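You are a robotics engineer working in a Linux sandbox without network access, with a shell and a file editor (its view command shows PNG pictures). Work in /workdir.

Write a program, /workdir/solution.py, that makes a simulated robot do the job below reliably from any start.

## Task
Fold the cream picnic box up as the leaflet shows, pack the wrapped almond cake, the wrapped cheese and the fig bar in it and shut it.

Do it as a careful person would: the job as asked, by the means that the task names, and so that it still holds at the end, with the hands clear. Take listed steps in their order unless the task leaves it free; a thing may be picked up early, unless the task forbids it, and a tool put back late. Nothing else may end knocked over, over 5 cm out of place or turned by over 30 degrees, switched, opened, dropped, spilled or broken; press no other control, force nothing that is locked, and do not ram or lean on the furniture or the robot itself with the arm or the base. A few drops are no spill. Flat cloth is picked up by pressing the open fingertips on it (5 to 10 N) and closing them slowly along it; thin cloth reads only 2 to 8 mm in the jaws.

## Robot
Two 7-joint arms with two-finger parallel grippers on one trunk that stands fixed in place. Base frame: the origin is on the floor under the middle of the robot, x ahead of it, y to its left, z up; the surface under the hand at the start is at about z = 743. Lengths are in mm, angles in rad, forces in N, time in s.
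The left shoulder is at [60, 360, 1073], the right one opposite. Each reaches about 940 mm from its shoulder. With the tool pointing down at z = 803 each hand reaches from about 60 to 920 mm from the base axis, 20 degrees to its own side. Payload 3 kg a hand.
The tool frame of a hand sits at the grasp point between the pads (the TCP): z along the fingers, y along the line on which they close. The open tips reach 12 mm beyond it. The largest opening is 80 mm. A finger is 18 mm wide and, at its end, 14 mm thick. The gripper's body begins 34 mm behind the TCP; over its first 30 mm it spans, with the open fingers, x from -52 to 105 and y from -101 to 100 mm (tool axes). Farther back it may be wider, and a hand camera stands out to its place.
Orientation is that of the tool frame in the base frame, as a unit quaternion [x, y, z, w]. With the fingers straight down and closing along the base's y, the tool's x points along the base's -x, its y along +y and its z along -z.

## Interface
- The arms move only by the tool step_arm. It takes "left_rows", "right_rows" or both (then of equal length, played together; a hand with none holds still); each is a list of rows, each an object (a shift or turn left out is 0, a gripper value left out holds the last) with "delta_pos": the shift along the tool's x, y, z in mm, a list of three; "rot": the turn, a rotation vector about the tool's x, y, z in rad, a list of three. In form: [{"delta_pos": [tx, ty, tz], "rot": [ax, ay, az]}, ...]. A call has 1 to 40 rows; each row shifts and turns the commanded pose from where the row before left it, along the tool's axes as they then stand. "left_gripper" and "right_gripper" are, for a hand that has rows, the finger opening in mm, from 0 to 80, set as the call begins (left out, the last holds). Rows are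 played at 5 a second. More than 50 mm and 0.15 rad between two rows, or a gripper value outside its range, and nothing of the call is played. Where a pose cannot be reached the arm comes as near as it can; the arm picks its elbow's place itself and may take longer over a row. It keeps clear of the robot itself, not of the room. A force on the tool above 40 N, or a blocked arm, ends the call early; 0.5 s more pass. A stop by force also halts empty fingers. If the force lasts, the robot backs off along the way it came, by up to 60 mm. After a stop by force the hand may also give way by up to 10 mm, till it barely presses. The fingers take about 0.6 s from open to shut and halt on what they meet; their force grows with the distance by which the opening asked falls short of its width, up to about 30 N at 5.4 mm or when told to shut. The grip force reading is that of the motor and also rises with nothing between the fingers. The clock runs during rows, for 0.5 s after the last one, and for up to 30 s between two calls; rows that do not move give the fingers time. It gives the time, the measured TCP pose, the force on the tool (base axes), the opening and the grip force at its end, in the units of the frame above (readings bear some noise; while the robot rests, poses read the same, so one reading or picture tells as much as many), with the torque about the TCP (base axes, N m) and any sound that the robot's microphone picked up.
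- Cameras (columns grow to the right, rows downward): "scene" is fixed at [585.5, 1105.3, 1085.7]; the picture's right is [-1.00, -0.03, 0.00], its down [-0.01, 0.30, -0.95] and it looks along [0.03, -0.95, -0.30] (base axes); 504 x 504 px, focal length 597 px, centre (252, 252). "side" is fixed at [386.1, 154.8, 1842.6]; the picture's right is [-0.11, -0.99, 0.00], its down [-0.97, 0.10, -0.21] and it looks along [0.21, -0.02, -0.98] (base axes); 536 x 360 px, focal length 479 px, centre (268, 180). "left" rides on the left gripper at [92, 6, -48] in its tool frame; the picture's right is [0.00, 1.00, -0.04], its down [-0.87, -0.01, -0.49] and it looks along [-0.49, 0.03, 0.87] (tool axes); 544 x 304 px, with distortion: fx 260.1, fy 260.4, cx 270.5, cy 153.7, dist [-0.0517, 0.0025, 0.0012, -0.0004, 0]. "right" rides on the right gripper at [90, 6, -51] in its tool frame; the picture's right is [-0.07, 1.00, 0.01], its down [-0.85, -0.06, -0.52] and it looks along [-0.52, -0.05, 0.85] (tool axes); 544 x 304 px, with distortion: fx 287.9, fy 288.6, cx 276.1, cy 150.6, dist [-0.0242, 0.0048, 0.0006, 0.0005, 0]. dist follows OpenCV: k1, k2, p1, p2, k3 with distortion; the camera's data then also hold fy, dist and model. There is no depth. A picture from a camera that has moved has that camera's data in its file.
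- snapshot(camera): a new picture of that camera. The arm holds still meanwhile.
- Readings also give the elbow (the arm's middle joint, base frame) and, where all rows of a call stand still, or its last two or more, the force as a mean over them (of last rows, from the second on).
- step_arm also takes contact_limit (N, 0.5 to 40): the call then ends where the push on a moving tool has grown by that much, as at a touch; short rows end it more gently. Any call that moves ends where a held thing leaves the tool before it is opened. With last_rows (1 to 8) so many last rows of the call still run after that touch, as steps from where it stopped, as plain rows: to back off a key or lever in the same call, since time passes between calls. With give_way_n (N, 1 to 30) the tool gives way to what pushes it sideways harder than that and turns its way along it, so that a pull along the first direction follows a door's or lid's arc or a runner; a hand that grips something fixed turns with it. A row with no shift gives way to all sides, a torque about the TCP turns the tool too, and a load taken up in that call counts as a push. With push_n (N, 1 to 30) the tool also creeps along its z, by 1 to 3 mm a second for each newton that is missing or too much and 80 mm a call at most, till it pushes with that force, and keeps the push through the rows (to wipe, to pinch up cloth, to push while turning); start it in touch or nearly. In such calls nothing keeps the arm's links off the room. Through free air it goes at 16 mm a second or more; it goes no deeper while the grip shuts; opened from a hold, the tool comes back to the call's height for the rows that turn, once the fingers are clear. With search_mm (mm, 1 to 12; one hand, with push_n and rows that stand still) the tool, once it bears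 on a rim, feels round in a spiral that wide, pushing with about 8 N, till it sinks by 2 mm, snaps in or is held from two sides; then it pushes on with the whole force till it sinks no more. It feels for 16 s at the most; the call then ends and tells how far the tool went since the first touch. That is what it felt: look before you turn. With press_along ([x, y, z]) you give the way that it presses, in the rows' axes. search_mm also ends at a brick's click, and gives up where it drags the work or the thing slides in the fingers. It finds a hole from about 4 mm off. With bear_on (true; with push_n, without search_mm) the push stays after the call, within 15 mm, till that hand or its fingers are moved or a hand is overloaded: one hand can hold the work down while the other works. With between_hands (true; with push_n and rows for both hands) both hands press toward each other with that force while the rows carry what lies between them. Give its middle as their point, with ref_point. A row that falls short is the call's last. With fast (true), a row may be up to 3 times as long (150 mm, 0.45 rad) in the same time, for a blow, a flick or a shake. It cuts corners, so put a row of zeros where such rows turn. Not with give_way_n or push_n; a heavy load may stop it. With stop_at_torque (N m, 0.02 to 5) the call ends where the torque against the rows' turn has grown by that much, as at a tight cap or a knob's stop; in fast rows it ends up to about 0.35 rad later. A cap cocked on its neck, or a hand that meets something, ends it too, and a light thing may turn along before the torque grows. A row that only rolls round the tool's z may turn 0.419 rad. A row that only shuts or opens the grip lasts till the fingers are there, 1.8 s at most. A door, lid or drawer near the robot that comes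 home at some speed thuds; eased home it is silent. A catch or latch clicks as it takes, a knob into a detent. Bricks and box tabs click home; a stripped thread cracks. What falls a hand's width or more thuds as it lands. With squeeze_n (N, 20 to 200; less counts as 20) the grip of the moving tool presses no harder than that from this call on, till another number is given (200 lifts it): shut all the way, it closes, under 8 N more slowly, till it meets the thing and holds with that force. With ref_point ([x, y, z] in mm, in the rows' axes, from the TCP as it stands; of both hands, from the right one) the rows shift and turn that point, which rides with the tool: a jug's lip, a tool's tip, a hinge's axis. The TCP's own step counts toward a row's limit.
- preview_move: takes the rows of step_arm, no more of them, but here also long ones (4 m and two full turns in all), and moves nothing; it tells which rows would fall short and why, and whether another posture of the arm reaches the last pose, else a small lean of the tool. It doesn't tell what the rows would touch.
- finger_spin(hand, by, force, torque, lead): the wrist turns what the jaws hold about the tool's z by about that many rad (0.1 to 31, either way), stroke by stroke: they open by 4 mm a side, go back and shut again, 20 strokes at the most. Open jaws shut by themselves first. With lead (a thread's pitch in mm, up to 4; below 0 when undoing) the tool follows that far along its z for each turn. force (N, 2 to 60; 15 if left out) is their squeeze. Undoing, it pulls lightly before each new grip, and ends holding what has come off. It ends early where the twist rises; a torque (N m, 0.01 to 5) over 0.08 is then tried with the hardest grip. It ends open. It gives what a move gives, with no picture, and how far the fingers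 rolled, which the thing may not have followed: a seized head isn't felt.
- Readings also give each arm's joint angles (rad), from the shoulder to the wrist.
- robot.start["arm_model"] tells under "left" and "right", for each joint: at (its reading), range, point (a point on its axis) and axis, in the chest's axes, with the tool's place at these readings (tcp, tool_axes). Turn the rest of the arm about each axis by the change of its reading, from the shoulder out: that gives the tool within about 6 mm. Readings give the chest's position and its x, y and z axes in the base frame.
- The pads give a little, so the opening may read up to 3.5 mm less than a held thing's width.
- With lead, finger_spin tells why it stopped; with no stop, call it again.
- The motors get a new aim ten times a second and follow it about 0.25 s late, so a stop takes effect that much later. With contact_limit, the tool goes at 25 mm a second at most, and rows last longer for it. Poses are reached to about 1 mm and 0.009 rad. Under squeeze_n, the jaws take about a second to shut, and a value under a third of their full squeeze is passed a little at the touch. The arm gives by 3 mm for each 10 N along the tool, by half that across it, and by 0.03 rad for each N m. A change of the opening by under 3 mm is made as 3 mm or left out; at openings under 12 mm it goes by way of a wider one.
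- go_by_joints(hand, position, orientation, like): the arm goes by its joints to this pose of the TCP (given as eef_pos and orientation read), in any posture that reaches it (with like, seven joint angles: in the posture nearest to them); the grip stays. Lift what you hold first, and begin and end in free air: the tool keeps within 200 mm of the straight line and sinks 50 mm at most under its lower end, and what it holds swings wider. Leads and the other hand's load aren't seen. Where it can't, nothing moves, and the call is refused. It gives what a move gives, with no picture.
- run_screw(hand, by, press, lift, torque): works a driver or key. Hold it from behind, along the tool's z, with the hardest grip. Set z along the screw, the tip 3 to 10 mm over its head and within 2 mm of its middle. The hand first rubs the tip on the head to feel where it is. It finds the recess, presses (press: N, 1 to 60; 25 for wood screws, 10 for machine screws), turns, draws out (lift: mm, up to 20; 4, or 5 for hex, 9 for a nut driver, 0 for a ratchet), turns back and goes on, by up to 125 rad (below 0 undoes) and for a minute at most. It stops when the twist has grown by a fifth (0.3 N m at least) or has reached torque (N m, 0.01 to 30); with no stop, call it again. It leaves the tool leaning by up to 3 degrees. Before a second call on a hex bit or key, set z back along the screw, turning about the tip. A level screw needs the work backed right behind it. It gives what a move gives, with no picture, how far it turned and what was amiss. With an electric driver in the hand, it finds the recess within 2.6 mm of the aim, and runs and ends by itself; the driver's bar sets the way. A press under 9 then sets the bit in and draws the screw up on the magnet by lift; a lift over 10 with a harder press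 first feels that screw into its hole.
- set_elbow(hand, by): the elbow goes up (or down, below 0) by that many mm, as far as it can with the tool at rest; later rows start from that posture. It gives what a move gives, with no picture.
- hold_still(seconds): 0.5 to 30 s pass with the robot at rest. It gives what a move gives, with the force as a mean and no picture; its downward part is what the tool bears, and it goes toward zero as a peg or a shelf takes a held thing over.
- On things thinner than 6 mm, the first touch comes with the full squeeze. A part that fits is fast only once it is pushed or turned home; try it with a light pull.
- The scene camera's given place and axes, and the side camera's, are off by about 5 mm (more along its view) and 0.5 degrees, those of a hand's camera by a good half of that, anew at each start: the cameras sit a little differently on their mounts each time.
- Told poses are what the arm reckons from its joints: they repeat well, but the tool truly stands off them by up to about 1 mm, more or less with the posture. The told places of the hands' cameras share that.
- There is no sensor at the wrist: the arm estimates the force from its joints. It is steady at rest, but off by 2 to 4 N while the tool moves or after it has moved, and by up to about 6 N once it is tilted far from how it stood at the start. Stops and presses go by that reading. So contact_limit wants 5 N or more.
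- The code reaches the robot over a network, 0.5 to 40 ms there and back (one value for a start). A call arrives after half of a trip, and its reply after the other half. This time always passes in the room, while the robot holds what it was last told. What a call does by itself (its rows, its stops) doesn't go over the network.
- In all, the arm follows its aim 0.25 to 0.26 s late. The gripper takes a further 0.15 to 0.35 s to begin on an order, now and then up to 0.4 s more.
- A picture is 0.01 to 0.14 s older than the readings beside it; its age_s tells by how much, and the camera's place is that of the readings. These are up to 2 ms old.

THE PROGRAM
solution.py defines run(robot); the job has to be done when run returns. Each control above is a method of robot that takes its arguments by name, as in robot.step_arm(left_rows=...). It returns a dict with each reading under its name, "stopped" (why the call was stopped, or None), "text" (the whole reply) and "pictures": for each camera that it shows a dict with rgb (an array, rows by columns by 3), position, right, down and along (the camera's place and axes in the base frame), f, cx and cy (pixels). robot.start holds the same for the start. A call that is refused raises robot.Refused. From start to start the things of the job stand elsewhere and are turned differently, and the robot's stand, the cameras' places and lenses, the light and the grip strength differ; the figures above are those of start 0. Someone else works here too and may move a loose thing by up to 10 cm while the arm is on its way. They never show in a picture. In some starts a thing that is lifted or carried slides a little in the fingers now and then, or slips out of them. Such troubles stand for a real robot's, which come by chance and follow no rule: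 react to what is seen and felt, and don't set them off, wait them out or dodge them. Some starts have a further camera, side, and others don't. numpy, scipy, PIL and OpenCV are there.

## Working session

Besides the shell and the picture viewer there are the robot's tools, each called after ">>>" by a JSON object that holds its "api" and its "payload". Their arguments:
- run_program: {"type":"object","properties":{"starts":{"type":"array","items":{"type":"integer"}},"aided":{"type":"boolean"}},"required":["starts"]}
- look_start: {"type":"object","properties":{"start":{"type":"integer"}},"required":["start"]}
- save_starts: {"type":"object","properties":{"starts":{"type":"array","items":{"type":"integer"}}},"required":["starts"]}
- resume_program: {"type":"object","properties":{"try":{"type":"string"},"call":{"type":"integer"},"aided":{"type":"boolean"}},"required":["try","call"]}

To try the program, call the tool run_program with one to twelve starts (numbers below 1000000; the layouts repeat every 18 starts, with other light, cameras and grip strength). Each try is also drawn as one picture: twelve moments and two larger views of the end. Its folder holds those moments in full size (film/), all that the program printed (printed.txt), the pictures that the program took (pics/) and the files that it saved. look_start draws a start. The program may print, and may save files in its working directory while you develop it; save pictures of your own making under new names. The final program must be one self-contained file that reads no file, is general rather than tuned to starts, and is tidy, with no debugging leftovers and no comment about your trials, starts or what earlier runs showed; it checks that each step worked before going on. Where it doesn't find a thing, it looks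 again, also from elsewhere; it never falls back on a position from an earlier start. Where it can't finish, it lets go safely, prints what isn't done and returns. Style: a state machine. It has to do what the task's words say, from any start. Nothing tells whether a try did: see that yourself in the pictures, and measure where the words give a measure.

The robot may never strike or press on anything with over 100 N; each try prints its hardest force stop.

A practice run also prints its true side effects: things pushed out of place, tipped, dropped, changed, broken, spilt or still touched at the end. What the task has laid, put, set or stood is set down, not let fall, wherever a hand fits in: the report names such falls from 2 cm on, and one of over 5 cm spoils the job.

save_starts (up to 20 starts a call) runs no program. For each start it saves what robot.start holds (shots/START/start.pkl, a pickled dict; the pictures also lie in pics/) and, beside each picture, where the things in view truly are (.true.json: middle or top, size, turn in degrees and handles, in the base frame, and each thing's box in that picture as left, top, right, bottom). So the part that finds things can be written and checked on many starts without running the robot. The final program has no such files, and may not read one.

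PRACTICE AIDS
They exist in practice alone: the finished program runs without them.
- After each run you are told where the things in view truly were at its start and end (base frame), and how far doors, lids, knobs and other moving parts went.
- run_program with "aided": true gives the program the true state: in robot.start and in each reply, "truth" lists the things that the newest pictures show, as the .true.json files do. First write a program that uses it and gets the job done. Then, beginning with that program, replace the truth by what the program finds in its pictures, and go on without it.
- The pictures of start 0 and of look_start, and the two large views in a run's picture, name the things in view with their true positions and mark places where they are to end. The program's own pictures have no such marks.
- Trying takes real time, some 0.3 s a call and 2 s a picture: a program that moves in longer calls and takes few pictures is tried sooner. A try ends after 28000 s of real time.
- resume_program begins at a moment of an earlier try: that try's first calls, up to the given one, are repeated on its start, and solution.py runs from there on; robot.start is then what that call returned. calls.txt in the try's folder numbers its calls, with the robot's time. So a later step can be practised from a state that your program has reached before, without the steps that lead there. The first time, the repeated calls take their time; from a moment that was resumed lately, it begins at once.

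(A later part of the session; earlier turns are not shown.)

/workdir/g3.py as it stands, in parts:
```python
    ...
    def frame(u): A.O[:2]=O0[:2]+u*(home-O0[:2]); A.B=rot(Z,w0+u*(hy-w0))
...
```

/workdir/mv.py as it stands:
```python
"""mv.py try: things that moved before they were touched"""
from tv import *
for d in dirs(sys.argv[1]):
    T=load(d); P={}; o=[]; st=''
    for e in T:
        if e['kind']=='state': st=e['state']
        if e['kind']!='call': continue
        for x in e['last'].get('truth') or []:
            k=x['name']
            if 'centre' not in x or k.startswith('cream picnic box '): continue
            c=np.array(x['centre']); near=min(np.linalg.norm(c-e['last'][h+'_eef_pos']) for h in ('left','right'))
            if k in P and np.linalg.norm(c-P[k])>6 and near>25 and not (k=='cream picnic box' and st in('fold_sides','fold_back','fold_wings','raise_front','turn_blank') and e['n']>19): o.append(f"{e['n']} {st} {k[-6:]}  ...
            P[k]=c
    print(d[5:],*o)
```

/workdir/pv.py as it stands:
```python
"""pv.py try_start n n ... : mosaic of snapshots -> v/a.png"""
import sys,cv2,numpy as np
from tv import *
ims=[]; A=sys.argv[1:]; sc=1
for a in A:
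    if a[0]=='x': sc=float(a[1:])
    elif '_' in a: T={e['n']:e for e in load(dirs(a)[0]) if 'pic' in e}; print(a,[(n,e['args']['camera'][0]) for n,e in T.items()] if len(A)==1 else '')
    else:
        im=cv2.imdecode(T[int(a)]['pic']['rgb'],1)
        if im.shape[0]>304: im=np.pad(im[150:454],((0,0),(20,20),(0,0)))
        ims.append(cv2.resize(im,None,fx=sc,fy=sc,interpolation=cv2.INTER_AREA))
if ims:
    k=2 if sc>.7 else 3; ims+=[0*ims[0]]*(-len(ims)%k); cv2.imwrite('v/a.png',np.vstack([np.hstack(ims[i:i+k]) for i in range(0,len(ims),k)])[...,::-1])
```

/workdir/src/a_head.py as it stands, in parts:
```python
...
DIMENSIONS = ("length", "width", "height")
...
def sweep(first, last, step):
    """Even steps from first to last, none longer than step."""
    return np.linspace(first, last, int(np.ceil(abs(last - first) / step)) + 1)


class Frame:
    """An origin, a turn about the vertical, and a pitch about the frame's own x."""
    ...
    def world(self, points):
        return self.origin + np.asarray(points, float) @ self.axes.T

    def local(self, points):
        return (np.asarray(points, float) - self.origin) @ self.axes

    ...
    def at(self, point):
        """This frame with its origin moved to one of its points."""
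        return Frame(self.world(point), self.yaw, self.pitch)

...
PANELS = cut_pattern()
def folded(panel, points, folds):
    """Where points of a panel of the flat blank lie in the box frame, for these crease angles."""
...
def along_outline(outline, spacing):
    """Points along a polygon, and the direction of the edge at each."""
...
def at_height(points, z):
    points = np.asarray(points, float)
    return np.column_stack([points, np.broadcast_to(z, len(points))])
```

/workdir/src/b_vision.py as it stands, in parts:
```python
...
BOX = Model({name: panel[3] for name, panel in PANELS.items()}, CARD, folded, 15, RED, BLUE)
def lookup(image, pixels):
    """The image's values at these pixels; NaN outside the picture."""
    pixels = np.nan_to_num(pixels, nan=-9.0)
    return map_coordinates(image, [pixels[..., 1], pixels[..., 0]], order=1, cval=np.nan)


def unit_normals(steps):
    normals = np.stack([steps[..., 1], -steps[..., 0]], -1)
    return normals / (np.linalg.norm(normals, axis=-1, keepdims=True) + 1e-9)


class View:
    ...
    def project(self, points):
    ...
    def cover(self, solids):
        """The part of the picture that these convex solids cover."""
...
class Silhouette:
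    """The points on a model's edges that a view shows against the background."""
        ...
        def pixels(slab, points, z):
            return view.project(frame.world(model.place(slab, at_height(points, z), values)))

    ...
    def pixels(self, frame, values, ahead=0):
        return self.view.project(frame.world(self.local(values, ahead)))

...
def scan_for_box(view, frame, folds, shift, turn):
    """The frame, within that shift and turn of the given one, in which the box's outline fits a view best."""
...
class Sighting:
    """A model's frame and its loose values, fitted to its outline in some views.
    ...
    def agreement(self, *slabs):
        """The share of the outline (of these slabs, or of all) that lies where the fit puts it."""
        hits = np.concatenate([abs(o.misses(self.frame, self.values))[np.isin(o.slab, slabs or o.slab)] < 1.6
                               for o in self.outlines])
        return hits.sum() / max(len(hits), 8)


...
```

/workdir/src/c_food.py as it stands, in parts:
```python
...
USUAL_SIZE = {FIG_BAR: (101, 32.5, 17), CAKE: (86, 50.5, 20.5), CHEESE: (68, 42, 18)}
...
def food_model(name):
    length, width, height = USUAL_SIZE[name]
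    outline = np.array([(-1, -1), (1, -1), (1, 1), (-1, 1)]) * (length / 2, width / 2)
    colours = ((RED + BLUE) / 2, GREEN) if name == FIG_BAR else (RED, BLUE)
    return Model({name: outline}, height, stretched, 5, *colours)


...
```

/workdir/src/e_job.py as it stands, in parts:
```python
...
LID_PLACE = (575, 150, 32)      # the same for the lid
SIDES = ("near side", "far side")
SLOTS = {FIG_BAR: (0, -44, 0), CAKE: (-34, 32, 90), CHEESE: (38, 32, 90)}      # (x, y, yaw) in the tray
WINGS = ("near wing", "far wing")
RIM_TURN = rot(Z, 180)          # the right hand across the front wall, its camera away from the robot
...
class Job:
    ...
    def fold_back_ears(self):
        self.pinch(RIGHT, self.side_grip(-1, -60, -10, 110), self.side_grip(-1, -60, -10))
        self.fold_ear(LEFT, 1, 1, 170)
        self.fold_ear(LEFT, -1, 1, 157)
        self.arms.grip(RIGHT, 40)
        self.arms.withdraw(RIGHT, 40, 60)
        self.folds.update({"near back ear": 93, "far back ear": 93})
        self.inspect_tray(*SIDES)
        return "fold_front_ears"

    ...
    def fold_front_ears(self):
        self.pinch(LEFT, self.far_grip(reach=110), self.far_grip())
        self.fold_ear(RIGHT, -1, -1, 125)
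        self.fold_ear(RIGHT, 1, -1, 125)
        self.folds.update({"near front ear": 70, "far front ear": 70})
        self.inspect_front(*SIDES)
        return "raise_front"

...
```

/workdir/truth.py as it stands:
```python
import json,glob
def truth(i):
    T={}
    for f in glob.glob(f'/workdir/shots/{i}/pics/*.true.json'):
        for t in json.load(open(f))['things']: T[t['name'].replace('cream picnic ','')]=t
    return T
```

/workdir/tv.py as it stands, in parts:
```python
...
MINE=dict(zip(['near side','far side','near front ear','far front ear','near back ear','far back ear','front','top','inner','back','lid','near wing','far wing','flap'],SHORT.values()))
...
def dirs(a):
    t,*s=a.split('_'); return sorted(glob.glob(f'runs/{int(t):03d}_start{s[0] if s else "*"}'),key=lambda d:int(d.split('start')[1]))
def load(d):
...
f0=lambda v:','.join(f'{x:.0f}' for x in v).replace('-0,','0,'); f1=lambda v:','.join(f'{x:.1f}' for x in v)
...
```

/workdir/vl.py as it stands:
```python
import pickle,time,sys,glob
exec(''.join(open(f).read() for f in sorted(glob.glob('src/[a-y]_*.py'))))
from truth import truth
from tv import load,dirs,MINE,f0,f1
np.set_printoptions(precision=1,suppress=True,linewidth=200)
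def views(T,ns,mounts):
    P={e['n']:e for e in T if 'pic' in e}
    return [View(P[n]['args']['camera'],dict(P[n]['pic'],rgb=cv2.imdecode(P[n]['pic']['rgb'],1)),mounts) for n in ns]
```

```bash
cd /workdir && sed -i "s/e\['last'\]\[h+'_eef_pos'\]/e['last'].get(h+'_eef_pos',0)/" mv.py && python3 mv.py 58; python3 mv.py 56; python3 tv.py 58_112 fold_sides | head -14; for s in 116 121; do python3 tv.py 58_$s fold_sides | tail -n +6; done; for s in 111 113 125; do python3 tv.py 58_$s fold_sides | tail -9 | head -5; done
```

```text
058_start111
058_start112 19 fold_sides ic box 516,189,735>516,190,741 hand 156;
058_start113
058_start116 40 fold_back_ears ic box 487,304,734>491,280,737 hand 124; 42 fold_back_ears ic box 491,280,737>481,312,763 hand 119; 43 fold_back_ears ic box 481,312,763>487,303,734 hand 126;
058_start121
058_start125
056_start1
056_start2
056_start3
056_start4
056_start5
056_start6
056_start7
056_start11
10 fold_s:688 L(99,200,199.9)F(0,-1,-0) R(-170,-90,60.1)F(2,-2,1)
11 fold_s:689 R(-162,1,21.1)F(0,-1,1)
12 fold_s:690 L(163,-1,21.4)F(0,0,-1)
14 fold_s:692 L(164,-1,5.5)F(0,0,-0) R(-162,1,4.2)F(-1,-2,2)
15 fold_s:693 L(164,-0,3.6)F(-1,0,-0) R(-162,1,3.3)F(-2,-3,2)
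16 fold_s:693 L(164,-1,3.2)F(-1,0,0) R(-162,1,2.8)F(-2,-3,6)
17 fold_s:693 L(164,-1,3.1)F(-2,0,3) R(-162,1,2.8)F(-4,-4,9)
18 fold_s:697 L(164,-0,2.7)F(-1,0,-2) R(-162,-0,1.6)F(-1,-2,0)
19 fold_s:700 L(157,-1,7.8)F(4,1,-2) R(-155,-0,6.8)F(-6,-3,-0) B=-1 box=516,190,739,22/0
20 fold_s:701 L(176,62,7.0)F(0,-1,-0) R(-115,163,7.0)F(0,-1,-1) LF=1 B=0 box=505,272,733,9/0
22 fold_s:705 L(154,-0,9.3)F(0,-1,1) R(-153,-0,9.9)F(1,0,1)
23 fold_s:712 L(145,-1,4.1)F(2,0,4) R(-144,0,7.2)F(1,-1,0) box=502,271,733,9/0
24 fold_s:713 L(125,-1,31.6)F(1,-1,-0) R(-126,1,32.8)F(-2,-1,1) box=501,271,733,9/0
25 fold_s:714 L(79,-0,26.0)F(-1,0,1) R(-80,-0,25.1)F(3,-1,1)
16 fold_s:693 L(162,-0,1.0)F(-1,-1,1) R(-161,-0,1.1)F(0,0,-0)
17 fold_s:693 L(162,-0,0.4)F(-1,-1,1) R(-161,-0,-0.0)F(0,0,-0)
18 fold_s:693 L(162,-0,-0.4)F(-1,0,1) R(-161,-0,-1.4)F(0,0,1)
19 fold_s:693 L(162,-0,-0.4)F(-1,1,4) R(-161,-0,-1.4)F(-2,0,5)
20 fold_s:697 L(162,0,2.5)F(-1,-1,1) R(-161,-0,1.0)F(0,0,-0)
21 fold_s:700 L(158,0,7.3)F(9,0,1) R(-156,-0,5.2)F(-10,1,-1) B=-1 box=567,99,737,54/0
22 fold_s:701 L(227,53,7.7)F(6,-6,-0) R(23,290,6.1)F(-6,5,-0) box=501,300,738,4/0
23 fold_s:701 L(227,55,8.3)F(7,-6,0) R(29,297,6.4)F(-7,5,0) box=500,305,738,2/0
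25 fold_s:705 L(158,0,11.3)F(14,2,-0) R(-159,2,9.1)F(-13,-2,-1) L=1 R=1 LB=1 RB=1 F=1 box=499,306,751,2/2
26 fold_s:712 L(154,1,8.9)F(28,3,2) R(-158,3,4.3)F(-28,-3,1) L=13 R=18 B=2 box=498,307,735,2/2
27 fold_s:713 L(128,0,34.1)F(8,1,2) R(-127,1,34.4)F(-5,-2,3) L=71 R=60 B=0 box=496,306,732,2/0
28 fold_s:714 L(81,-0,27.1)F(7,0,2) R(-83,3,30.2)F(-10,0,9) L=141 R=107 LF=-8 LB=-8 F=0 box=483,306,732,3/0
29 fold_s:714 L(81,-0,26.9)F(7,-1,3) R(-82,3,29.0)F(-7,2,7) L=143 R=109 LF=-15 LB=-16
30 fold_s:714 L(130,-0,33.8)F(1,0,0) R(-129,1,33.8)F(1,1,-0) L=83 R=62 LF=-3 LB=-3 box=488,304,732,3/0
31 fold_s:715 L(147,-1,130.8)F(1,1,0) R(-148,-0,130.5)F(1,-1,-1)
32 survey:635 L(1,187,195.9)F(0,-1,0)g80.0>80.1/0.0 R(17,-182,195.5)F(1,0,1)g80.0>80.1/0.1
16 fold_s:693 L(164,-1,1.6)F(-1,2,0) R(-162,-0,1.6)F(0,0,2)
17 fold_s:693 L(164,-1,0.6)F(0,2,1) R(-162,0,1.4)F(-2,-1,5)
18 fold_s:693 L(164,-1,0.6)F(-1,2,3)
19 fold_s:697 L(164,-1,0.8)F(0,2,-0) R(-162,0,1.5)F(-1,-1,1)
20 fold_s:700 L(158,-1,6.2)F(6,1,-2) R(-155,-0,5.7)F(-6,1,-2) B=-1 box=676,243,741,18/0
21 fold_s:701 L(4,72,4.6)F(6,-1,-1) R(-298,153,6.3)F(-5,0,-0) box=501,306,741,3/0
23 fold_s:705 L(159,-1,7.7)F(10,0,-1) R(-157,1,8.9)F(-11,-2,-1) L=1 R=1 LB=1 RB=1 F=1 box=500,307,755,3/1
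24 fold_s:712 L(155,-0,4.6)F(26,4,0) R(-156,3,5.2)F(-26,-3,3) L=16 R=16 B=1 box=499,308,739,3/1
25 fold_s:713 L(129,-1,31.5)F(6,2,3) R(-127,1,35.1)F(-5,-1,3) L=71 R=58 B=0 box=496,307,736,3/0
26 fold_s:714 L(89,-1,25.5)F(21,2,-2) R(-88,4,31.1)F(-18,-4,11) L=145 R=68 LF=-16 LB=-16 B=2 box=482,307,748,3/7
27 fold_s:714 L(87,-1,25.1)F(16,1,-2) R(-87,4,27.8)F(-15,-1,6) L=150 LF=-35 LB=-35 B=1 box=480,307,748,3/7
28 fold_s:714 L(132,-1,30.8)F(0,1,-0) R(-129,0,33.4)F(2,-1,1) L=87 R=41 LF=-14 LB=-14 F=0 B=0 box=483,306,737,3/0
29 fold_s:715 L(149,-1,127.4)F(-1,1,1) R(-147,1,130.7)F(0,1,1)
30 survey:635 L(13,181,196.2)F(0,2,-1)g80.0>80.1/0.2 R(8,-190,186.9)F(2,-1,-1)g80.0>80.1/0.0
22 fold_s:701 L(182,81,7.8)F(7,1,0) R(-130,96,6.0)F(-8,2,0) box=499,303,745,3/0
24 fold_s:705 L(156,0,10.7)F(11,1,-1) R(-159,1,9.3)F(-13,0,-1) L=1 R=1 LB=1 RB=1 F=1 box=499,304,759,3/2
25 fold_s:712 L(153,1,8.3)F(27,2,2) R(-159,3,4.2)F(-27,0,1) L=14 R=18 B=2 box=498,305,742,3/2
26 fold_s:713 L(127,-0,34.3)F(7,0,4) R(-129,1,33.9)F(-6,1,0) L=68 R=63 B=0 box=497,304,739,3/0
27 fold_s:714 L(80,-0,27.8)F(1,0,6) R(-83,1,26.7)F(-4,-1,4) L=135 R=128 LF=-1 LB=0 F=0 box=496,304,739,3/0
23 fold_s:701 L(104,220,7.4)F(8,1,-0) R(-208,232,6.8)F(-7,-1,0) box=500,304,744,3/0
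25 fold_s:705 L(158,1,11.4)F(12,1,0) R(-158,2,9.6)F(-12,0,-1) L=1 R=1 LB=1 RB=1 F=1 box=500,306,759,3/2
26 fold_s:712 L(154,1,8.1)F(28,1,1) R(-158,3,4.8)F(-26,-1,-1) L=14 R=18 B=2 box=499,306,741,3/2
27 fold_s:713 L(127,-0,33.2)F(7,2,2) R(-129,1,34.1)F(-6,1,1) L=67 R=64 B=0 box=498,305,738,3/0
28 fold_s:714 L(80,0,27.3)F(2,-2,6) R(-82,1,27.7)F(-6,0,3) L=133 R=130 LB=0 RB=0 F=0
22 fold_s:701 L(240,106,7.5)F(9,-4,-0) R(-40,245,4.2)F(-11,3,-0) B=0 box=500,304,748,3/1
24 fold_s:705 L(157,-0,10.7)F(15,1,-0) R(-159,1,7.2)F(-14,-1,-0) L=3 R=3 LB=1 RB=1 F=1 T=1 B=-1 box=500,305,760,3/2
25 fold_s:712 L(155,0,8.4)F(28,2,2) R(-158,3,3.0)F(-30,-2,1) L=12 R=18 B=1 box=499,306,746,2/1
26 fold_s:713 L(127,-1,34.8)F(6,2,4) R(-127,1,33.6)F(-7,0,3) L=68 R=65 B=0 box=499,305,743,3/0
27 fold_s:714 L(79,-1,26.3)F(5,1,3) R(-81,1,25.9)F(-4,1,4) L=134 R=134 LB=0 RB=0 F=0
```

```bash
cd /workdir && for s in 112 116 121; do python3 tv.py 58_$s | cut -c1-420; done; for s in 111 113 125; do python3 tv.py 58_$s fold_wings | tail -7 | head -2; done; python3 tv.py 58_116 fold_back_ears
```

```text
058_start112 |find_blank@0 (-1,1,-2,-0.1 a94) |fold_sides@9 (-1,0,1,-0.1 a94) (-1,1,1,-0.1 a73 L75/-0 R-0/-0) |fold_back_ears@32 <<SETBACK the right hand has missed the card>> END  cake(37,-556,22) cheese(22,-465,21) fig(-21,-390,21)
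058_start116 |find_blank@0 (-2,-1,1,-0.1 a86) |fold_sides@9 (-2,-1,-0,-0.1 a86) (-1,0,-0,0.3 a84 L83/83 R61/62) |fold_back_ears@35 (-1,0,-0,0.0 a83 L80/80 R73/74) |fold_front_ears@52 (-1,0,-0,-0.2 a69 L79/79 R80/80) |raise_front@68 (-1,-1,-0,0.0 a60 F47/47 T3/1) |roll_front@81 |lock_front@94 [95 STOP row 3 (right hand): the held thing left the tool] [99 heard: click, click] (-2,-1,-0,-0.0 a90) |fold_back@109 (-1,-2,-
058_start121 |find_blank@0 (0,0,1,0.1 a92) |fold_sides@9 (0,0,1,0.1 a92) (0,0,0,0.1 a66 L87/87 R39/41) |fold_back_ears@33 (0,0,0,0.2 a61 L80/80 R32/34) |fold_front_ears@50 <<SETBACK the left hand has missed the card>> END L=80 R=30 LF=-14 LB=94 RB=-2 cake(166,-413,22) cheese(138,-482,20) fig(82,-555,20)
141 fold_w:921 L(121,255,25.3)F(5,2,2) R(-123,255,27.4)F(-6,0,1) LW=62 RW=64 box=571,158,783,32/26
142 fold_w:922 L(77,254,12.6)F(1,1,6) R(-78,255,14.3)F(0,-1,6) B=27 Lid=0 LW=148 RW=153 box=571,159,784,33/27
142 fold_w:921 L(121,255,25.0)F(8,0,1) R(-121,256,28.3)F(-8,1,0) Lid=0 LW=65 RW=63 box=571,156,780,32/24
143 fold_w:922 L(77,255,11.7)F(1,-2,6) R(-76,255,14.2)F(-3,1,4) B=25 LW=151 RW=153 box=571,155,780,33/25
141 fold_w:921 L(120,255,25.6)F(7,2,-0) R(-120,254,26.1)F(-6,0,3) Lid=0 LW=66 RW=66 box=571,155,786,32/25
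142 fold_w:922 L(76,254,12.2)F(4,-2,5) R(-76,255,11.6)F(-4,0,5) LW=155 RW=154 box=572,156,786,32/25
36 pinch:729 R(-116,-60,109.1)F(0,0,1)g40.0>39.9/0.0
37 pinch:730 R(-102,-60,27.6)F(0,0,1)
38 pinch:731 R(-101,-60,27.7)F(0,0,1)g0.0>2.7/24.1 L=80 box=487,303,732,3/0
39 fold_e:744 L(131,124,88.5)F(-1,1,-0)g0.0>0.0/19.4 box=487,304,732,3/0
40 fold_e:745 L(88,75,38.1)F(9,19,15) R(-106,-66,28.9)F(-14,-19,12) L=84 R=127 RB=13 F=2 B=-8 Lid=6 box=491,280,735,-7/2
41 fold_e:746 L(88,75,37.9)F(10,19,15) R(-106,-66,28.9)F(-14,-18,11) RB=12
42 fold_e:747 L(83,130,96.8)F(-3,-5,-2) R(-100,-57,30.2)F(5,6,4) L=94 R=69 RB=4 F=1 B=3 Lid=3 box=481,312,761,7/16
43 fold_e:744 L(-131,125,90.1)F(1,2,0)g0.0>0.0/19.2 L=80 R=74 RF=-1 F=0 B=0 Lid=0 LW=1 box=487,303,732,3/0
44 fold_e:745 L(-76,71,29.9)F(0,0,-1) LB=163 RB=-1
45 fold_e:746
46 fold_e:747 L(-85,132,100.3)F(1,0,-0) LB=94
47 fold_b:753 R(-102,-60,27.4)F(0,1,1)g40.0>39.9/0.1
48 fold_b:754 R(-108,-67,126.1)F(1,1,1)
49 survey:635 L(3,188,195.3)F(1,0,-1)g80.0>80.1/0.1 R(15,-181,194.9)F(1,1,1)g80.0>79.8/0.1
```

```bash
cd /workdir
cat > t.py <<'E'
from vl import *
def family(panel): return [panel]+[n for c,p in PANELS.items() if p[0]==panel for n in family(c)]
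def ca(views,frame,folds,panel,least,most,mode):
    out={n:along_outline(PANELS[n][3],4) for n in (family(panel) if mode!=0 else [panel])}
    _,crease,outward,_=PANELS[panel]
    def sc(a):
        f={**folds,panel:a}
        if mode==2:
            tot=0
            for v in views:
                o=Silhouette(v,BOX,frame,f,7); px=o.pixels(frame,f)
                tot+=(np.clip(np.nan_to_num(lookup(v.warmth,px-2.5*o.normals)-lookup(v.warmth,px+2.5*o.normals),nan=.06),-.1,.15)-.06).sum()
            return tot
        H,A=[],[]
        for n,(p,d) in out.items():
            c=(p-crease)@outward[:2]>6
            H.append(folded(n,at_height(p[c],1.5),f)); A.append(folded(n,at_height((p+d)[c],1.5),f))
        here,ahead=frame.world(np.vstack(H)),frame.world(np.vstack(A)); tot=0
        for view in views:
            px=view.project(here); nm=unit_normals(view.project(ahead)-px); ac=px+np.multiply.outer(sweep(-3,3,1),nm)
            sl=sum(lookup(view.slopes[i],ac)*nm[:,i] for i in (0,1)); tot+=np.minimum(abs(np.nan_to_num(sl)),.1).sum()
        return tot
    return max(sweep(least,most,2 if mode<2 else 3),key=sc)
R={'fold_sides':{'near side':(0,100),'far side':(0,100)},'fold_back_ears':{'near side':(0,100),'far side':(0,100),'near back ear':(-10,110),'far back ear':(-10,110)},'fold_front_ears':{'near front ear':(-10,110),'far front ear':(-10,110),'front':(0,90)},'raise_front':{'front':(0,90),'top':(0,100),'near front ear':(-10,110),'far front ear':(-10,110)},'fold_back':{'back':(0,50),'flap':(0,90),'near wing':(0,110),'far wing':(0,110)},'fold_wings':{'back':(0,50),'flap':(0,90),'near wing':(0,110),'far wing':(0,110)}}
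def job(d):
    T=load(d); res=[]
    for e in T:
        if e['kind']=='sight' and e['state'] in R and not e['options']:
            V=views(T,e['views'],e['mounts']); W=e['W']; F=Frame(*e['box'])
            if e['agree']<0: F=Frame(W['box'][:3],W['box'][3])
            for p,(a,b) in R[e['state']].items():
                t=W.get(MINE[p],0); folds=dict(e['folds0'])
                if p=='back': t=e['folds']['back']+.75*(e['folds']['lid']+2)
                elif 'back' in folds: folds.update(back=e['folds']['back'],lid=e['folds']['lid'])
                res.append((e['state'],p,d[5:].replace('start',''),t,[ca(V,F,folds,p,a,b,m) for m in (0,1,2)]))
    return res
from multiprocessing import Pool
t=time.time(); res=sum(Pool(4).map(job,dirs('56')+dirs('58')),[]); print(time.time()-t)
for k in dict.fromkeys(r[:2] for r in res):
    rs=[r for r in res if r[:2]==k]
    print(k,len(rs),*[f"| m{m} med{np.median([r[4][m]-r[3] for r in rs]):.0f} "+' '.join(f"{r[3]:.0f}>{r[4][m]:.0f}" for r in rs if abs(r[4][m]-r[3])>6) for m in range(3)])
E
nproc; python3 t.py
```

```text
2
137.0311985015869
('fold_sides', 'near side') 13 | m0 med-1  | m1 med-1  | m2 med-3 83>76 87>59
('fold_sides', 'far side') 13 | m0 med-1 -0>100 41>100 | m1 med-1 41>100 | m2 med-2 
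('fold_back_ears', 'near side') 10 | m0 med-1  | m1 med-1  | m2 med-4 80>59
('fold_back_ears', 'far side') 10 | m0 med-1 34>42 | m1 med-1  | m2 med-1 
('fold_back_ears', 'near back ear') 10 | m0 med2  | m1 med2  | m2 med-57 97>41 95>35 94>35 96>32 97>41 93>38 91>38 94>35 94>35 94>38
('fold_back_ears', 'far back ear') 10 | m0 med2  | m1 med2  | m2 med-47 89>41 90>53 90>44 89>44 90>38 92>41 93>44 -1>11 92>41
('fold_front_ears', 'near front ear') 9 | m0 med-2  | m1 med-2  | m2 med-37 73>29 72>35 73>59 71>35 74>32 74>35 72>35
('fold_front_ears', 'far front ear') 9 | m0 med0  | m1 med0  | m2 med4 76>83 74>80 73>95
('fold_front_ears', 'front') 9 | m0 med84 0>84 0>84 0>86 0>84 0>82 0>86 0>82 0>86 0>84 | m1 med80 0>80 0>82 0>80 0>80 0>76 0>82 0>78 0>82 0>80 | m2 med0 
('raise_front', 'front') 9 | m0 med-5 47>38 47>40 47>38 46>38 | m1 med1 47>40 | m2 med1 
('raise_front', 'top') 9 | m0 med-1 1>14 1>22 | m1 med-1  | m2 med-1 
('raise_front', 'near front ear') 9 | m0 med-2  | m1 med-2  | m2 med-24 71>38 73>53 72>59 73>32 71>38 74>50 71>38 75>53 72>50
('raise_front', 'far front ear') 9 | m0 med-2  | m1 med-2  | m2 med-0 
('fold_back', 'back') 9 | m0 med13 26>40 27>44 27>48 26>6 29>42 27>36 26>10 29>48 | m1 med-1  | m2 med-0 
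('fold_back', 'flap') 9 | m0 med0 54>46 53>42 54>42 | m1 med0 54>46 53>42 54>42 | m2 med-0 54>45 54>48 53>63 50>42 54>39
('fold_back', 'near wing') 9 | m0 med-0  | m1 med-0  | m2 med-0 
('fold_back', 'far wing') 9 | m0 med62 0>64 0>64 0>66 -8>64 0>62 | m1 med62 0>64 0>64 0>66 -8>64 0>62 | m2 med-0 -8>0
('fold_wings', 'back') 8 | m0 med13 27>40 29>36 28>46 26>8 31>44 25>44 28>48 | m1 med-5 27>18 29>22 31>24 28>20 | m2 med-5 27>18 29>21 31>24 28>21
('fold_wings', 'flap') 8 | m0 med-6 54>8 54>36 53>32 54>42 | m1 med-6 54>8 54>36 53>32 54>42 | m2 med-15 54>45 54>15 54>36 54>39 54>48 53>33 54>39
('fold_wings', 'near wing') 8 | m0 med-2 87>50 89>82 | m1 med-2 87>50 89>82 | m2 med-6 48>3 89>42 89>68 88>80
('fold_wings', 'far wing') 8 | m0 med-1  | m1 med-1  | m2 med4 88>95 89>95
```

```bash
cd /workdir && cat > t2.py <<'E'
from vl import *
def family(panel): return [panel]+[n for c,p in PANELS.items() if p[0]==panel for n in family(c)]
def curves(views,frame,folds,panel,least,most):
    out={n:along_outline(PANELS[n][3],4) for n in family(panel)}
    _,crease,outward,_=PANELS[panel]
    def solids(f): return [frame.world(folded(n,np.vstack([at_height(p[3],0),at_height(p[3],3)]),f)) for n,p in PANELS.items()]
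    like=[]
    for v in views:
        m=v.cover(solids(folds)); ring=cv2.dilate(m,np.ones((41,41)))>m
        c,t=np.median(v.warmth[m>0]),np.median(v.warmth[ring]); like.append(np.clip((v.warmth-t)/(c-t),.2,.8)-.5)
    def sc(a):
        f={**folds,panel:a}; H,A=[],[]
        for n,(p,d) in out.items():
            c=(p-crease)@outward[:2]>6
            H.append(folded(n,at_height(p[c],1.5),f)); A.append(folded(n,at_height((p+d)[c],1.5),f))
        here,ahead=frame.world(np.vstack(H)),frame.world(np.vstack(A)); tot=0; reg=0; S=solids(f)
        for view,l in zip(views,like):
            px=view.project(here); nm=unit_normals(view.project(ahead)-px); ac=px+np.multiply.outer(sweep(-3,3,1),nm)
            sl=sum(lookup(view.slopes[i],ac)*nm[:,i] for i in (0,1)); tot+=np.minimum(abs(np.nan_to_num(sl)),.1).sum()
            reg+=np.vdot(view.cover(S),l)
        return a,tot,reg
    return np.array([sc(a) for a in sweep(least,most,2.5)])
R={'fold_sides':{'near side':(0,100),'far side':(0,100),'near back ear':(-10,110),'far back ear':(-10,110)},'fold_back_ears':{'near side':(0,100),'far side':(0,100),'near back ear':(-10,110),'far back ear':(-10,110)},'fold_front_ears':{'near front ear':(-10,110),'far front ear':(-10,110),'front':(0,90)},'raise_front':{'front':(0,90),'top':(0,100),'near front ear':(-10,110),'far front ear':(-10,110)},'fold_back':{'back':(0,50),'flap':(0,90),'near wing':(0,110),'far wing':(0,110)},'fold_wings':{'back':(0,50),'flap':(0,90),'near wing':(0,110),'far wing':(0,110)}}
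def job(d):
    T=load(d); res=[]
    for e in T:
        if e['kind']=='sight' and e['state'] in R and not e['options']:
            V=views(T,e['views'],e['mounts']); W=e['W']; F=Frame(*e['box'])
            if e['agree']<0: F=Frame(W['box'][:3],W['box'][3])
            for p,(a,b) in R[e['state']].items():
                t=W.get(MINE[p],0); folds=dict(e['folds0']); B=e['folds'].get('back',0)+.75*(e['folds'].get('lid',0)+2)
                if e['state']=='fold_wings': B=W['B']+.75*(W['Lid']+2)
                if p=='back': t=B
                elif 'back' in folds: folds.update(back=B)
                if 'ear' in p: folds.update({'near side':W['L'],'far side':W['R']})
                res.append((e['state'],p,d[5:].replace('start',''),t,curves(V,F,folds,p,a,b)))
    return res
from multiprocessing import Pool
t=time.time(); res=sum(Pool(2).map(job,dirs('56')+dirs('58')),[]); print(time.time()-t); pickle.dump(res,open('v/c.pkl','wb'))
E
OMP_NUM_THREADS=1 python3 t2.py; cat > t3.py <<'E'
import pickle,numpy as np
res=pickle.load(open('v/c.pkl','rb'))
for w in (.003,.01,.03,.1,10):
    print('w',w,*[f"{r[2]} {r[0][5:9]}/{r[1]}:{r[3]:.0f}>{g:.0f};" for r in res for g in [r[4][np.argmax(r[4][:,1]+w*r[4][:,2]),0]] if abs(g-r[3])>6.5][:22])
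E
python3 t3.py
```

```text
23.457048892974854
w 0.003 056_1 fron/front:0>80; 056_1 wing/back:27>18; 056_1 wing/flap:54>2; 056_1 wing/near wing:87>108; 056_1 wing/far wing:89>98; 056_2 fron/front:0>82; 056_2 wing/flap:54>45; 056_6 back/far wing:0>65; 056_6 wing/flap:54>48; 056_7 fron/front:0>80; 056_7 wing/flap:54>48; 056_11 fron/front:0>78; 056_11 wing/flap:54>28; 056_11 wing/near wing:89>102; 058_111 fron/front:0>82; 058_111 _fro/front:47>40; 058_111 back/flap:53>45; 058_111 back/far wing:0>62; 058_111 wing/flap:53>12; 058_111 wing/near wing:85>68; 058_111 wing/far wing:89>100; 058_113 fron/front:0>78;
w 0.01 056_1 wing/back:27>18; 056_1 wing/flap:54>2; 056_1 wing/near wing:87>108; 056_1 wing/far wing:89>98; 056_2 wing/flap:54>45; 056_6 wing/flap:54>48; 056_7 wing/flap:54>48; 056_11 wing/flap:54>28; 056_11 wing/near wing:89>102; 058_111 _fro/front:47>40; 058_111 back/flap:53>45; 058_111 wing/flap:53>0; 058_111 wing/near wing:85>70; 058_111 wing/far wing:89>100; 058_113 wing/flap:54>45; 058_116 back/flap:50>62; 058_116 back/far wing:-8>0; 058_125 back/flap:54>45; 058_125 wing/back:27>20; 058_125 wing/flap:54>5; 058_125 wing/near wing:90>80; 058_125 wing/far wing:89>98;
w 0.03 056_1 wing/back:27>18; 056_1 wing/flap:54>2; 056_1 wing/near wing:87>108; 056_1 wing/far wing:89>98; 056_2 wing/flap:54>45; 056_6 wing/flap:54>48; 056_7 wing/flap:54>48; 056_11 wing/flap:54>28; 058_111 back/flap:53>45; 058_111 wing/flap:53>0; 058_111 wing/far wing:89>100; 058_113 wing/flap:54>45; 058_116 back/flap:50>62; 058_116 back/far wing:-8>0; 058_121 side/near side:87>55; 058_125 back/flap:54>35; 058_125 wing/back:27>20; 058_125 wing/flap:54>5; 058_125 wing/far wing:89>98;
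w 0.1 056_1 back/flap:54>42; 056_1 wing/back:27>18; 056_1 wing/flap:54>0; 056_1 wing/near wing:87>108; 056_1 wing/far wing:89>98; 056_2 wing/flap:54>40; 056_6 wing/flap:54>38; 056_7 wing/flap:54>48; 056_7 wing/near wing:89>100; 056_11 wing/flap:54>30; 058_111 back/flap:53>38; 058_111 wing/flap:53>0; 058_111 wing/far wing:89>100; 058_113 wing/flap:54>35; 058_116 back/flap:50>62; 058_116 back/far wing:-8>0; 058_121 side/near side:87>52; 058_121 back/near side:80>52; 058_125 back/flap:54>35; 058_125 wing/back:27>20; 058_125 wing/flap:54>5; 058_125 wing/near wing:90>110;
w 10 056_1 back/near back ear:97>35; 056_1 _fro/near front ear:71>52; 056_1 back/flap:54>42; 056_1 wing/back:27>18; 056_1 wing/flap:54>0; 056_1 wing/far wing:89>98; 056_2 _fro/near front ear:73>52; 056_2 wing/flap:54>40; 056_2 wing/near wing:48>35; 056_5 side/near side:83>48; 056_6 fron/near front ear:72>35; 056_6 wing/flap:54>38; 056_6 wing/near wing:89>58; 056_7 back/near back ear:96>30; 056_7 back/far back ear:89>105; 056_7 _fro/near front ear:73>52; 056_7 wing/flap:54>32; 056_7 wing/near wing:89>100; 056_11 wing/flap:54>30; 056_11 wing/near wing:89>72; 058_111 back/near back ear:93>35; 058_111 fron/near front ear:74>30;
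```

```bash
cd /workdir && sed -i "s/folds=dict(e\['folds0'\]); B=/folds=dict(e['folds0'],**(dict(lid=-2,flap=54) if 'lid' in e['folds0'] else {})); B=/" t2.py && OMP_NUM_THREADS=1 python3 t2.py; sed -i 's/(.003,.01,.03,.1,10)/(.008,.015,.025)/; s/>6.5/>4.5/' t3.py; python3 t3.py
```

```text
20.996759176254272
w 0.008 056_7 fron/front:0>80; 056_11 back/far back ear:90>95; 058_111 fron/front:0>82; 058_111 _fro/front:47>40; 058_111 back/flap:53>45; 058_116 back/flap:50>62; 058_116 back/far wing:-8>0; 058_125 back/flap:54>45;
w 0.015 056_11 back/far back ear:90>95; 058_111 back/flap:53>45; 058_116 back/flap:50>62; 058_116 back/far wing:-8>0; 058_125 back/flap:54>45;
w 0.025 056_11 back/far back ear:90>95; 058_111 back/flap:53>45; 058_116 back/flap:50>62; 058_116 back/far wing:-8>0; 058_121 side/near side:87>55; 058_125 back/flap:54>35;
```

```bash
cd /workdir && cat > t2.py <<'E'
from vl import *
for d in dirs('56')+dirs('58'):
    T=load(d); o=[]; C={e['n']:e for e in T if e['kind']=='call'}
    for e in T:
        if e['kind']=='food': f=e
        if e['kind']!='probe': continue
        V=views(T,e['views'],e['mounts']); B=Frame(*e['box'])
        if e['name'] in('lifted','placed'):
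            n=f['name']; sz=dict(zip(DIMENSIONS,100*(f['size']/USUAL_SIZE[n]-1)))
            F=Frame(*f['frame']).at((0,0,12)) if e['name']=='lifted' else Frame(B.world((*SLOTS[n][:2],3)),B.yaw+SLOTS[n][2])
            S=Sighting(V,food_model(n),F,sz,height_doubt=8 if e['name']=='lifted' else .01,reaches=(24,12,6,4))
            o.append(f"{e['name'][0]}{n[:2]}({f0(F.local(S.frame.origin))} a{S.agreement()*100:.0f})")
        elif e['name']=='hover':
            t=time.time(); h=Sighting(V,BOX,B,{},reaches=(2,)); b=Sighting(V,BOX,scan_for_box(V[0],B,{},120,32),{}); t=time.time()-t
            o.append(f"hover {h.agreement():.2f} {b.agreement():.2f} {f0(B.local(b.frame.origin)[:2])} moved:"+','.join(f"{Sighting(V,BOX,B.at(s),{},reaches=(2,)).agreement():.2f}" for s in((7,0,0),(0,14,0),(0,60,0))))
    print(d[5:],*o)
print(t)
E
python3 t2.py; python3 pv.py 58_125 207 212 248 253 315 320 x0.6
```

```text
056_start1 hover 0.95 0.95 0,-0 moved:0.28,0.53,0.37 lfi(0,-2,-0 a87) pfi(6,-3,0 a86) lal(0,-3,-1 a86) pal(-1,0,0 a82) lch(1,-1,0 a100) pch(0,-1,0 a100)
056_start2 hover 0.84 0.84 0,0 moved:0.38,0.48,0.33 lfi(1,0,-0 a100) pfi(2,1,-0 a89) lal(0,1,1 a94) pal(2,-1,0 a95) lch(0,0,1 a100) pch(-2,2,0 a100)
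056_start3 hover 0.85 0.85 0,0 moved:0.26,0.48,0.35
056_start4
056_start5 hover 0.86 0.86 0,-0 moved:0.32,0.47,0.34
056_start6 hover 0.79 0.79 0,-0 moved:0.47,0.56,0.36 lfi(2,-1,-4 a100) pfi(6,0,0 a86) lal(5,1,-17 a100) pal(6,0,-0 a76) lch(1,1,-2 a100) pch(0,0,0 a100)
056_start7 hover 0.85 0.85 0,-0 moved:0.37,0.51,0.33 lfi(1,2,-2 a94) pfi(3,1,0 a89) lal(1,2,-1 a90) pal(1,0,0 a100) lch(0,-1,-0 a90) pch(-1,1,0 a100)
056_start11 hover 0.86 0.86 0,-0 moved:0.49,0.62,0.35 lfi(0,-2,-1 a90) pfi(2,0,0 a89) lal(0,0,-0 a90) pal(6,0,0 a76) lch(0,-2,0 a100) pch(-1,1,-0 a100)
058_start111 hover 0.73 0.72 0,-0 moved:0.33,0.53,0.25 lfi(-5,1,-0 a75) pfi(-2,1,0 a78) lal(2,1,-3 a78) pal(0,0,0 a100) lch(-1,-1,0 a94) pch(0,-1,-0 a100)
058_start112 hover 0.83 0.84 0,-0 moved:0.26,0.45,0.32
058_start113 hover 0.87 0.87 0,0 moved:0.29,0.49,0.34 lfi(0,-1,1 a95) pfi(3,-1,-0 a86) lal(2,-1,-1 a95) pal(0,0,-0 a100) lch(1,-1,-0 a100) pch(0,-1,-0 a100)
058_start116 hover 0.70 0.71 0,-0 moved:0.51,0.47,0.29
058_start121 hover 0.84 0.83 0,0 moved:0.38,0.49,0.35
058_start125 hover 0.72 0.72 0,0 moved:0.42,0.48,0.32 lfi(1,-1,-1 a86) pfi(2,0,0 a55) lal(0,-1,-0 a96) pal(0,-4,0 a100) lch(1,-2,-1 a88) pch(0,0,0 a100)
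0.1799473762512207
58_125 
```

View /workdir/v/a.png

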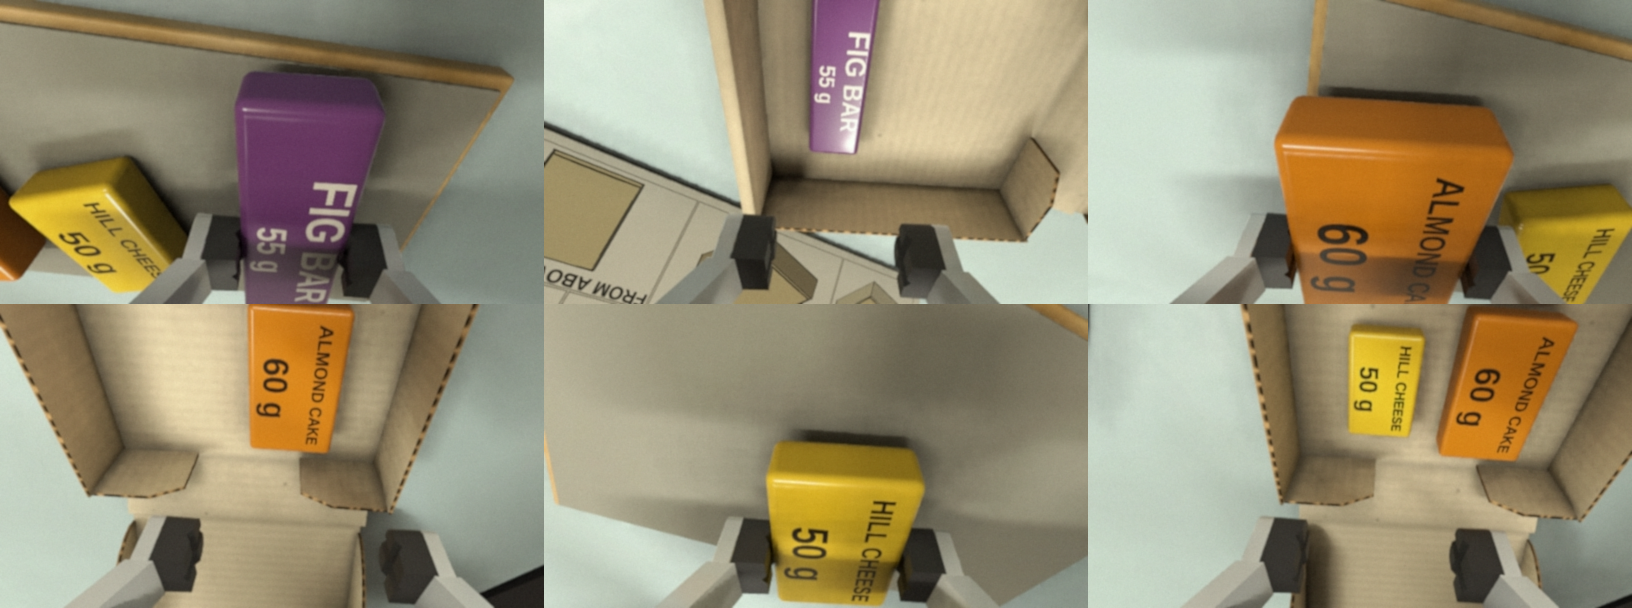

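```bash
cd /workdir && python3 tv.py 56_6 228 278 | awk 'NR%4==2 || NR>44' | cut -c1-150; python3 tv.py 58_125 244 252 | cut -c1-120; python3 pv.py 56_6 227 274 279 x0.6
```

```text
229 pick_f:970 R(50,-332,19.6)F(-1,0,1)
233 pick_f:973 R(50,-332,19.9)F(-1,0,1)g49.5>49.0/0.1
237 pick_f:973 R(50,-332,19.9)F(-1,0,1)g48.5>48.0/0.4 cake=797,-107,765/-141/0
241 pick_f:973 R(50,-332,19.9)F(-1,0,1)g47.5>47.2/0.4
245 pick_f:973 R(50,-332,19.9)F(-1,0,1)g46.5>46.6/0.7
249 pick_f:973 R(50,-332,19.8)F(-1,0,1)g45.5>45.4/0.5
253 pick_f:973 R(50,-332,19.9)F(-1,0,1)g44.5>44.9/0.9
257 pick_f:973 R(50,-332,20.0)F(-1,0,2)g43.5>43.9/1.3 cake=796,-107,765/-141/0
261 pick_f:972 R(50,-332,19.7)F(-1,0,1)g47.5>47.9/0.0
265 steady:963
269 pick_f:973 R(50,-332,20.4)F(-1,0,1)g42.0>42.3/1.9
272 steady:963
273 pick_f:976 R(49,-332,32.7)F(-1,-1,-1) cake=796,-108,769/-141/0 STOP row 4 (right hand): the held thing left the tool
275 place_:983 R(-34,32,29.0)F(-1,0,-1) cake=531,152,765/-57/0
276 place_:984 R(-34,31,11.5)F(-1,1,2) cake=532,153,756/-57/0
277 place_:985 R(-34,32,10.4)F(-2,1,-0)g54.5>54.8/0.0
278 place_:986 R(-34,32,119.7)F(-1,1,1)
244 steady:966
245 steady:966
246 steady:966
247 pick_f:979 R(-73,-470,32.5)F(-1,1,-1) cake=772,-288,778/87/0
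249 place_:986 R(-31,32,30.9)F(2,-2,1) cake=536,157,771/122/1
250 place_:987 R(-30,31,12.9)F(0,1,4) cake=537,157,757/122/0
251 place_:988 R(-30,31,11.6)F(1,2,3)g61.5>61.3/0.1
252 place_:989 R(-30,32,122.2)F(-1,1,0)
56_6 
```

View /workdir/v/a.png

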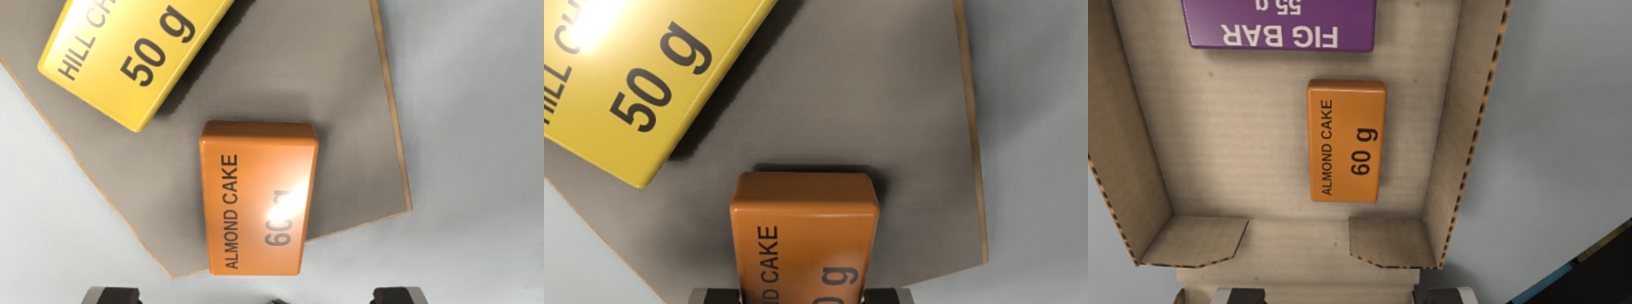

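```bash
cd /workdir && cat > t2.py <<'E'
from tv import *
for d in dirs('56')+dirs('58'):
    T=load(d); C=[e for e in T if e['kind']=='call' and e['stack'][0][0]=='shut_lid' and e['args'].get('left_rows',0)>25]
    for e in C[:1]: l=e['last']; print(d[5:],*[l[h+k] for h in('left','right') for k in('_elbow','_joint angles')],f0(l['right_eef_pos']))
E
python3 t2.py
```

```text
056_start1 [144.1, 331.1, 1387.0] [0.082, 0.021, 0.269, 2.313, 0.155, 0.674, 0.796] [271.2, -134.1, 1179.2] [-2.152, -1.035, 2.461, 1.422, 1.232, 1.234, -2.251] 638,43,798
056_start2 [196.1, 324.0, 1368.0] [0.131, 0.19, 0.218, 2.142, 0.129, 0.698, 0.663] [383.8, -361.1, 1114.2] [-0.223, 1.307, 1.026, 1.454, -0.639, 0.84, -1.257] 648,60,795
056_start6 [185.9, 319.1, 1371.1] [0.164, 0.166, 0.236, 2.194, 0.098, 0.651, 0.894] [386.0, -381.9, 1080.9] [-0.304, 1.449, 1.185, 1.426, -0.846, 1.014, -1.321] 641,46,792
056_start7 [185.9, 320.0, 1372.0] [0.169, 0.164, 0.227, 2.204, 0.113, 0.644, 0.857] [385.9, -381.0, 1085.1] [-0.298, 1.431, 1.166, 1.435, -0.815, 0.993, -1.321] 639,48,791
056_start11 [186.1, 321.0, 1372.0] [0.126, 0.162, 0.278, 2.203, 0.082, 0.644, 0.904] [382.8, -360.0, 1121.1] [-0.213, 1.276, 0.986, 1.443, -0.543, 0.908, -1.463] 641,45,790
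058_start111 [189.9, 326.9, 1371.0] [0.026, 0.173, 0.367, 2.21, 0.061, 0.632, 0.906] [385.9, -373.1, 1086.0] [-0.272, 1.421, 1.143, 1.412, -0.784, 0.991, -1.346] 640,51,788
058_start113 [187.9, 321.0, 1371.1] [0.141, 0.171, 0.255, 2.206, 0.093, 0.628, 0.89] [378.9, -344.0, 1140.0] [-0.15, 1.194, 0.878, 1.463, -0.387, 0.855, -1.524] 640,47,787
058_start125 [185.0, 321.1, 1371.9] [0.141, 0.161, 0.255, 2.204, 0.096, 0.639, 0.885] [384.9, -363.7, 1109.8] [-0.234, 1.326, 1.051, 1.422, -0.637, 0.949, -1.412] 642,49,793
```

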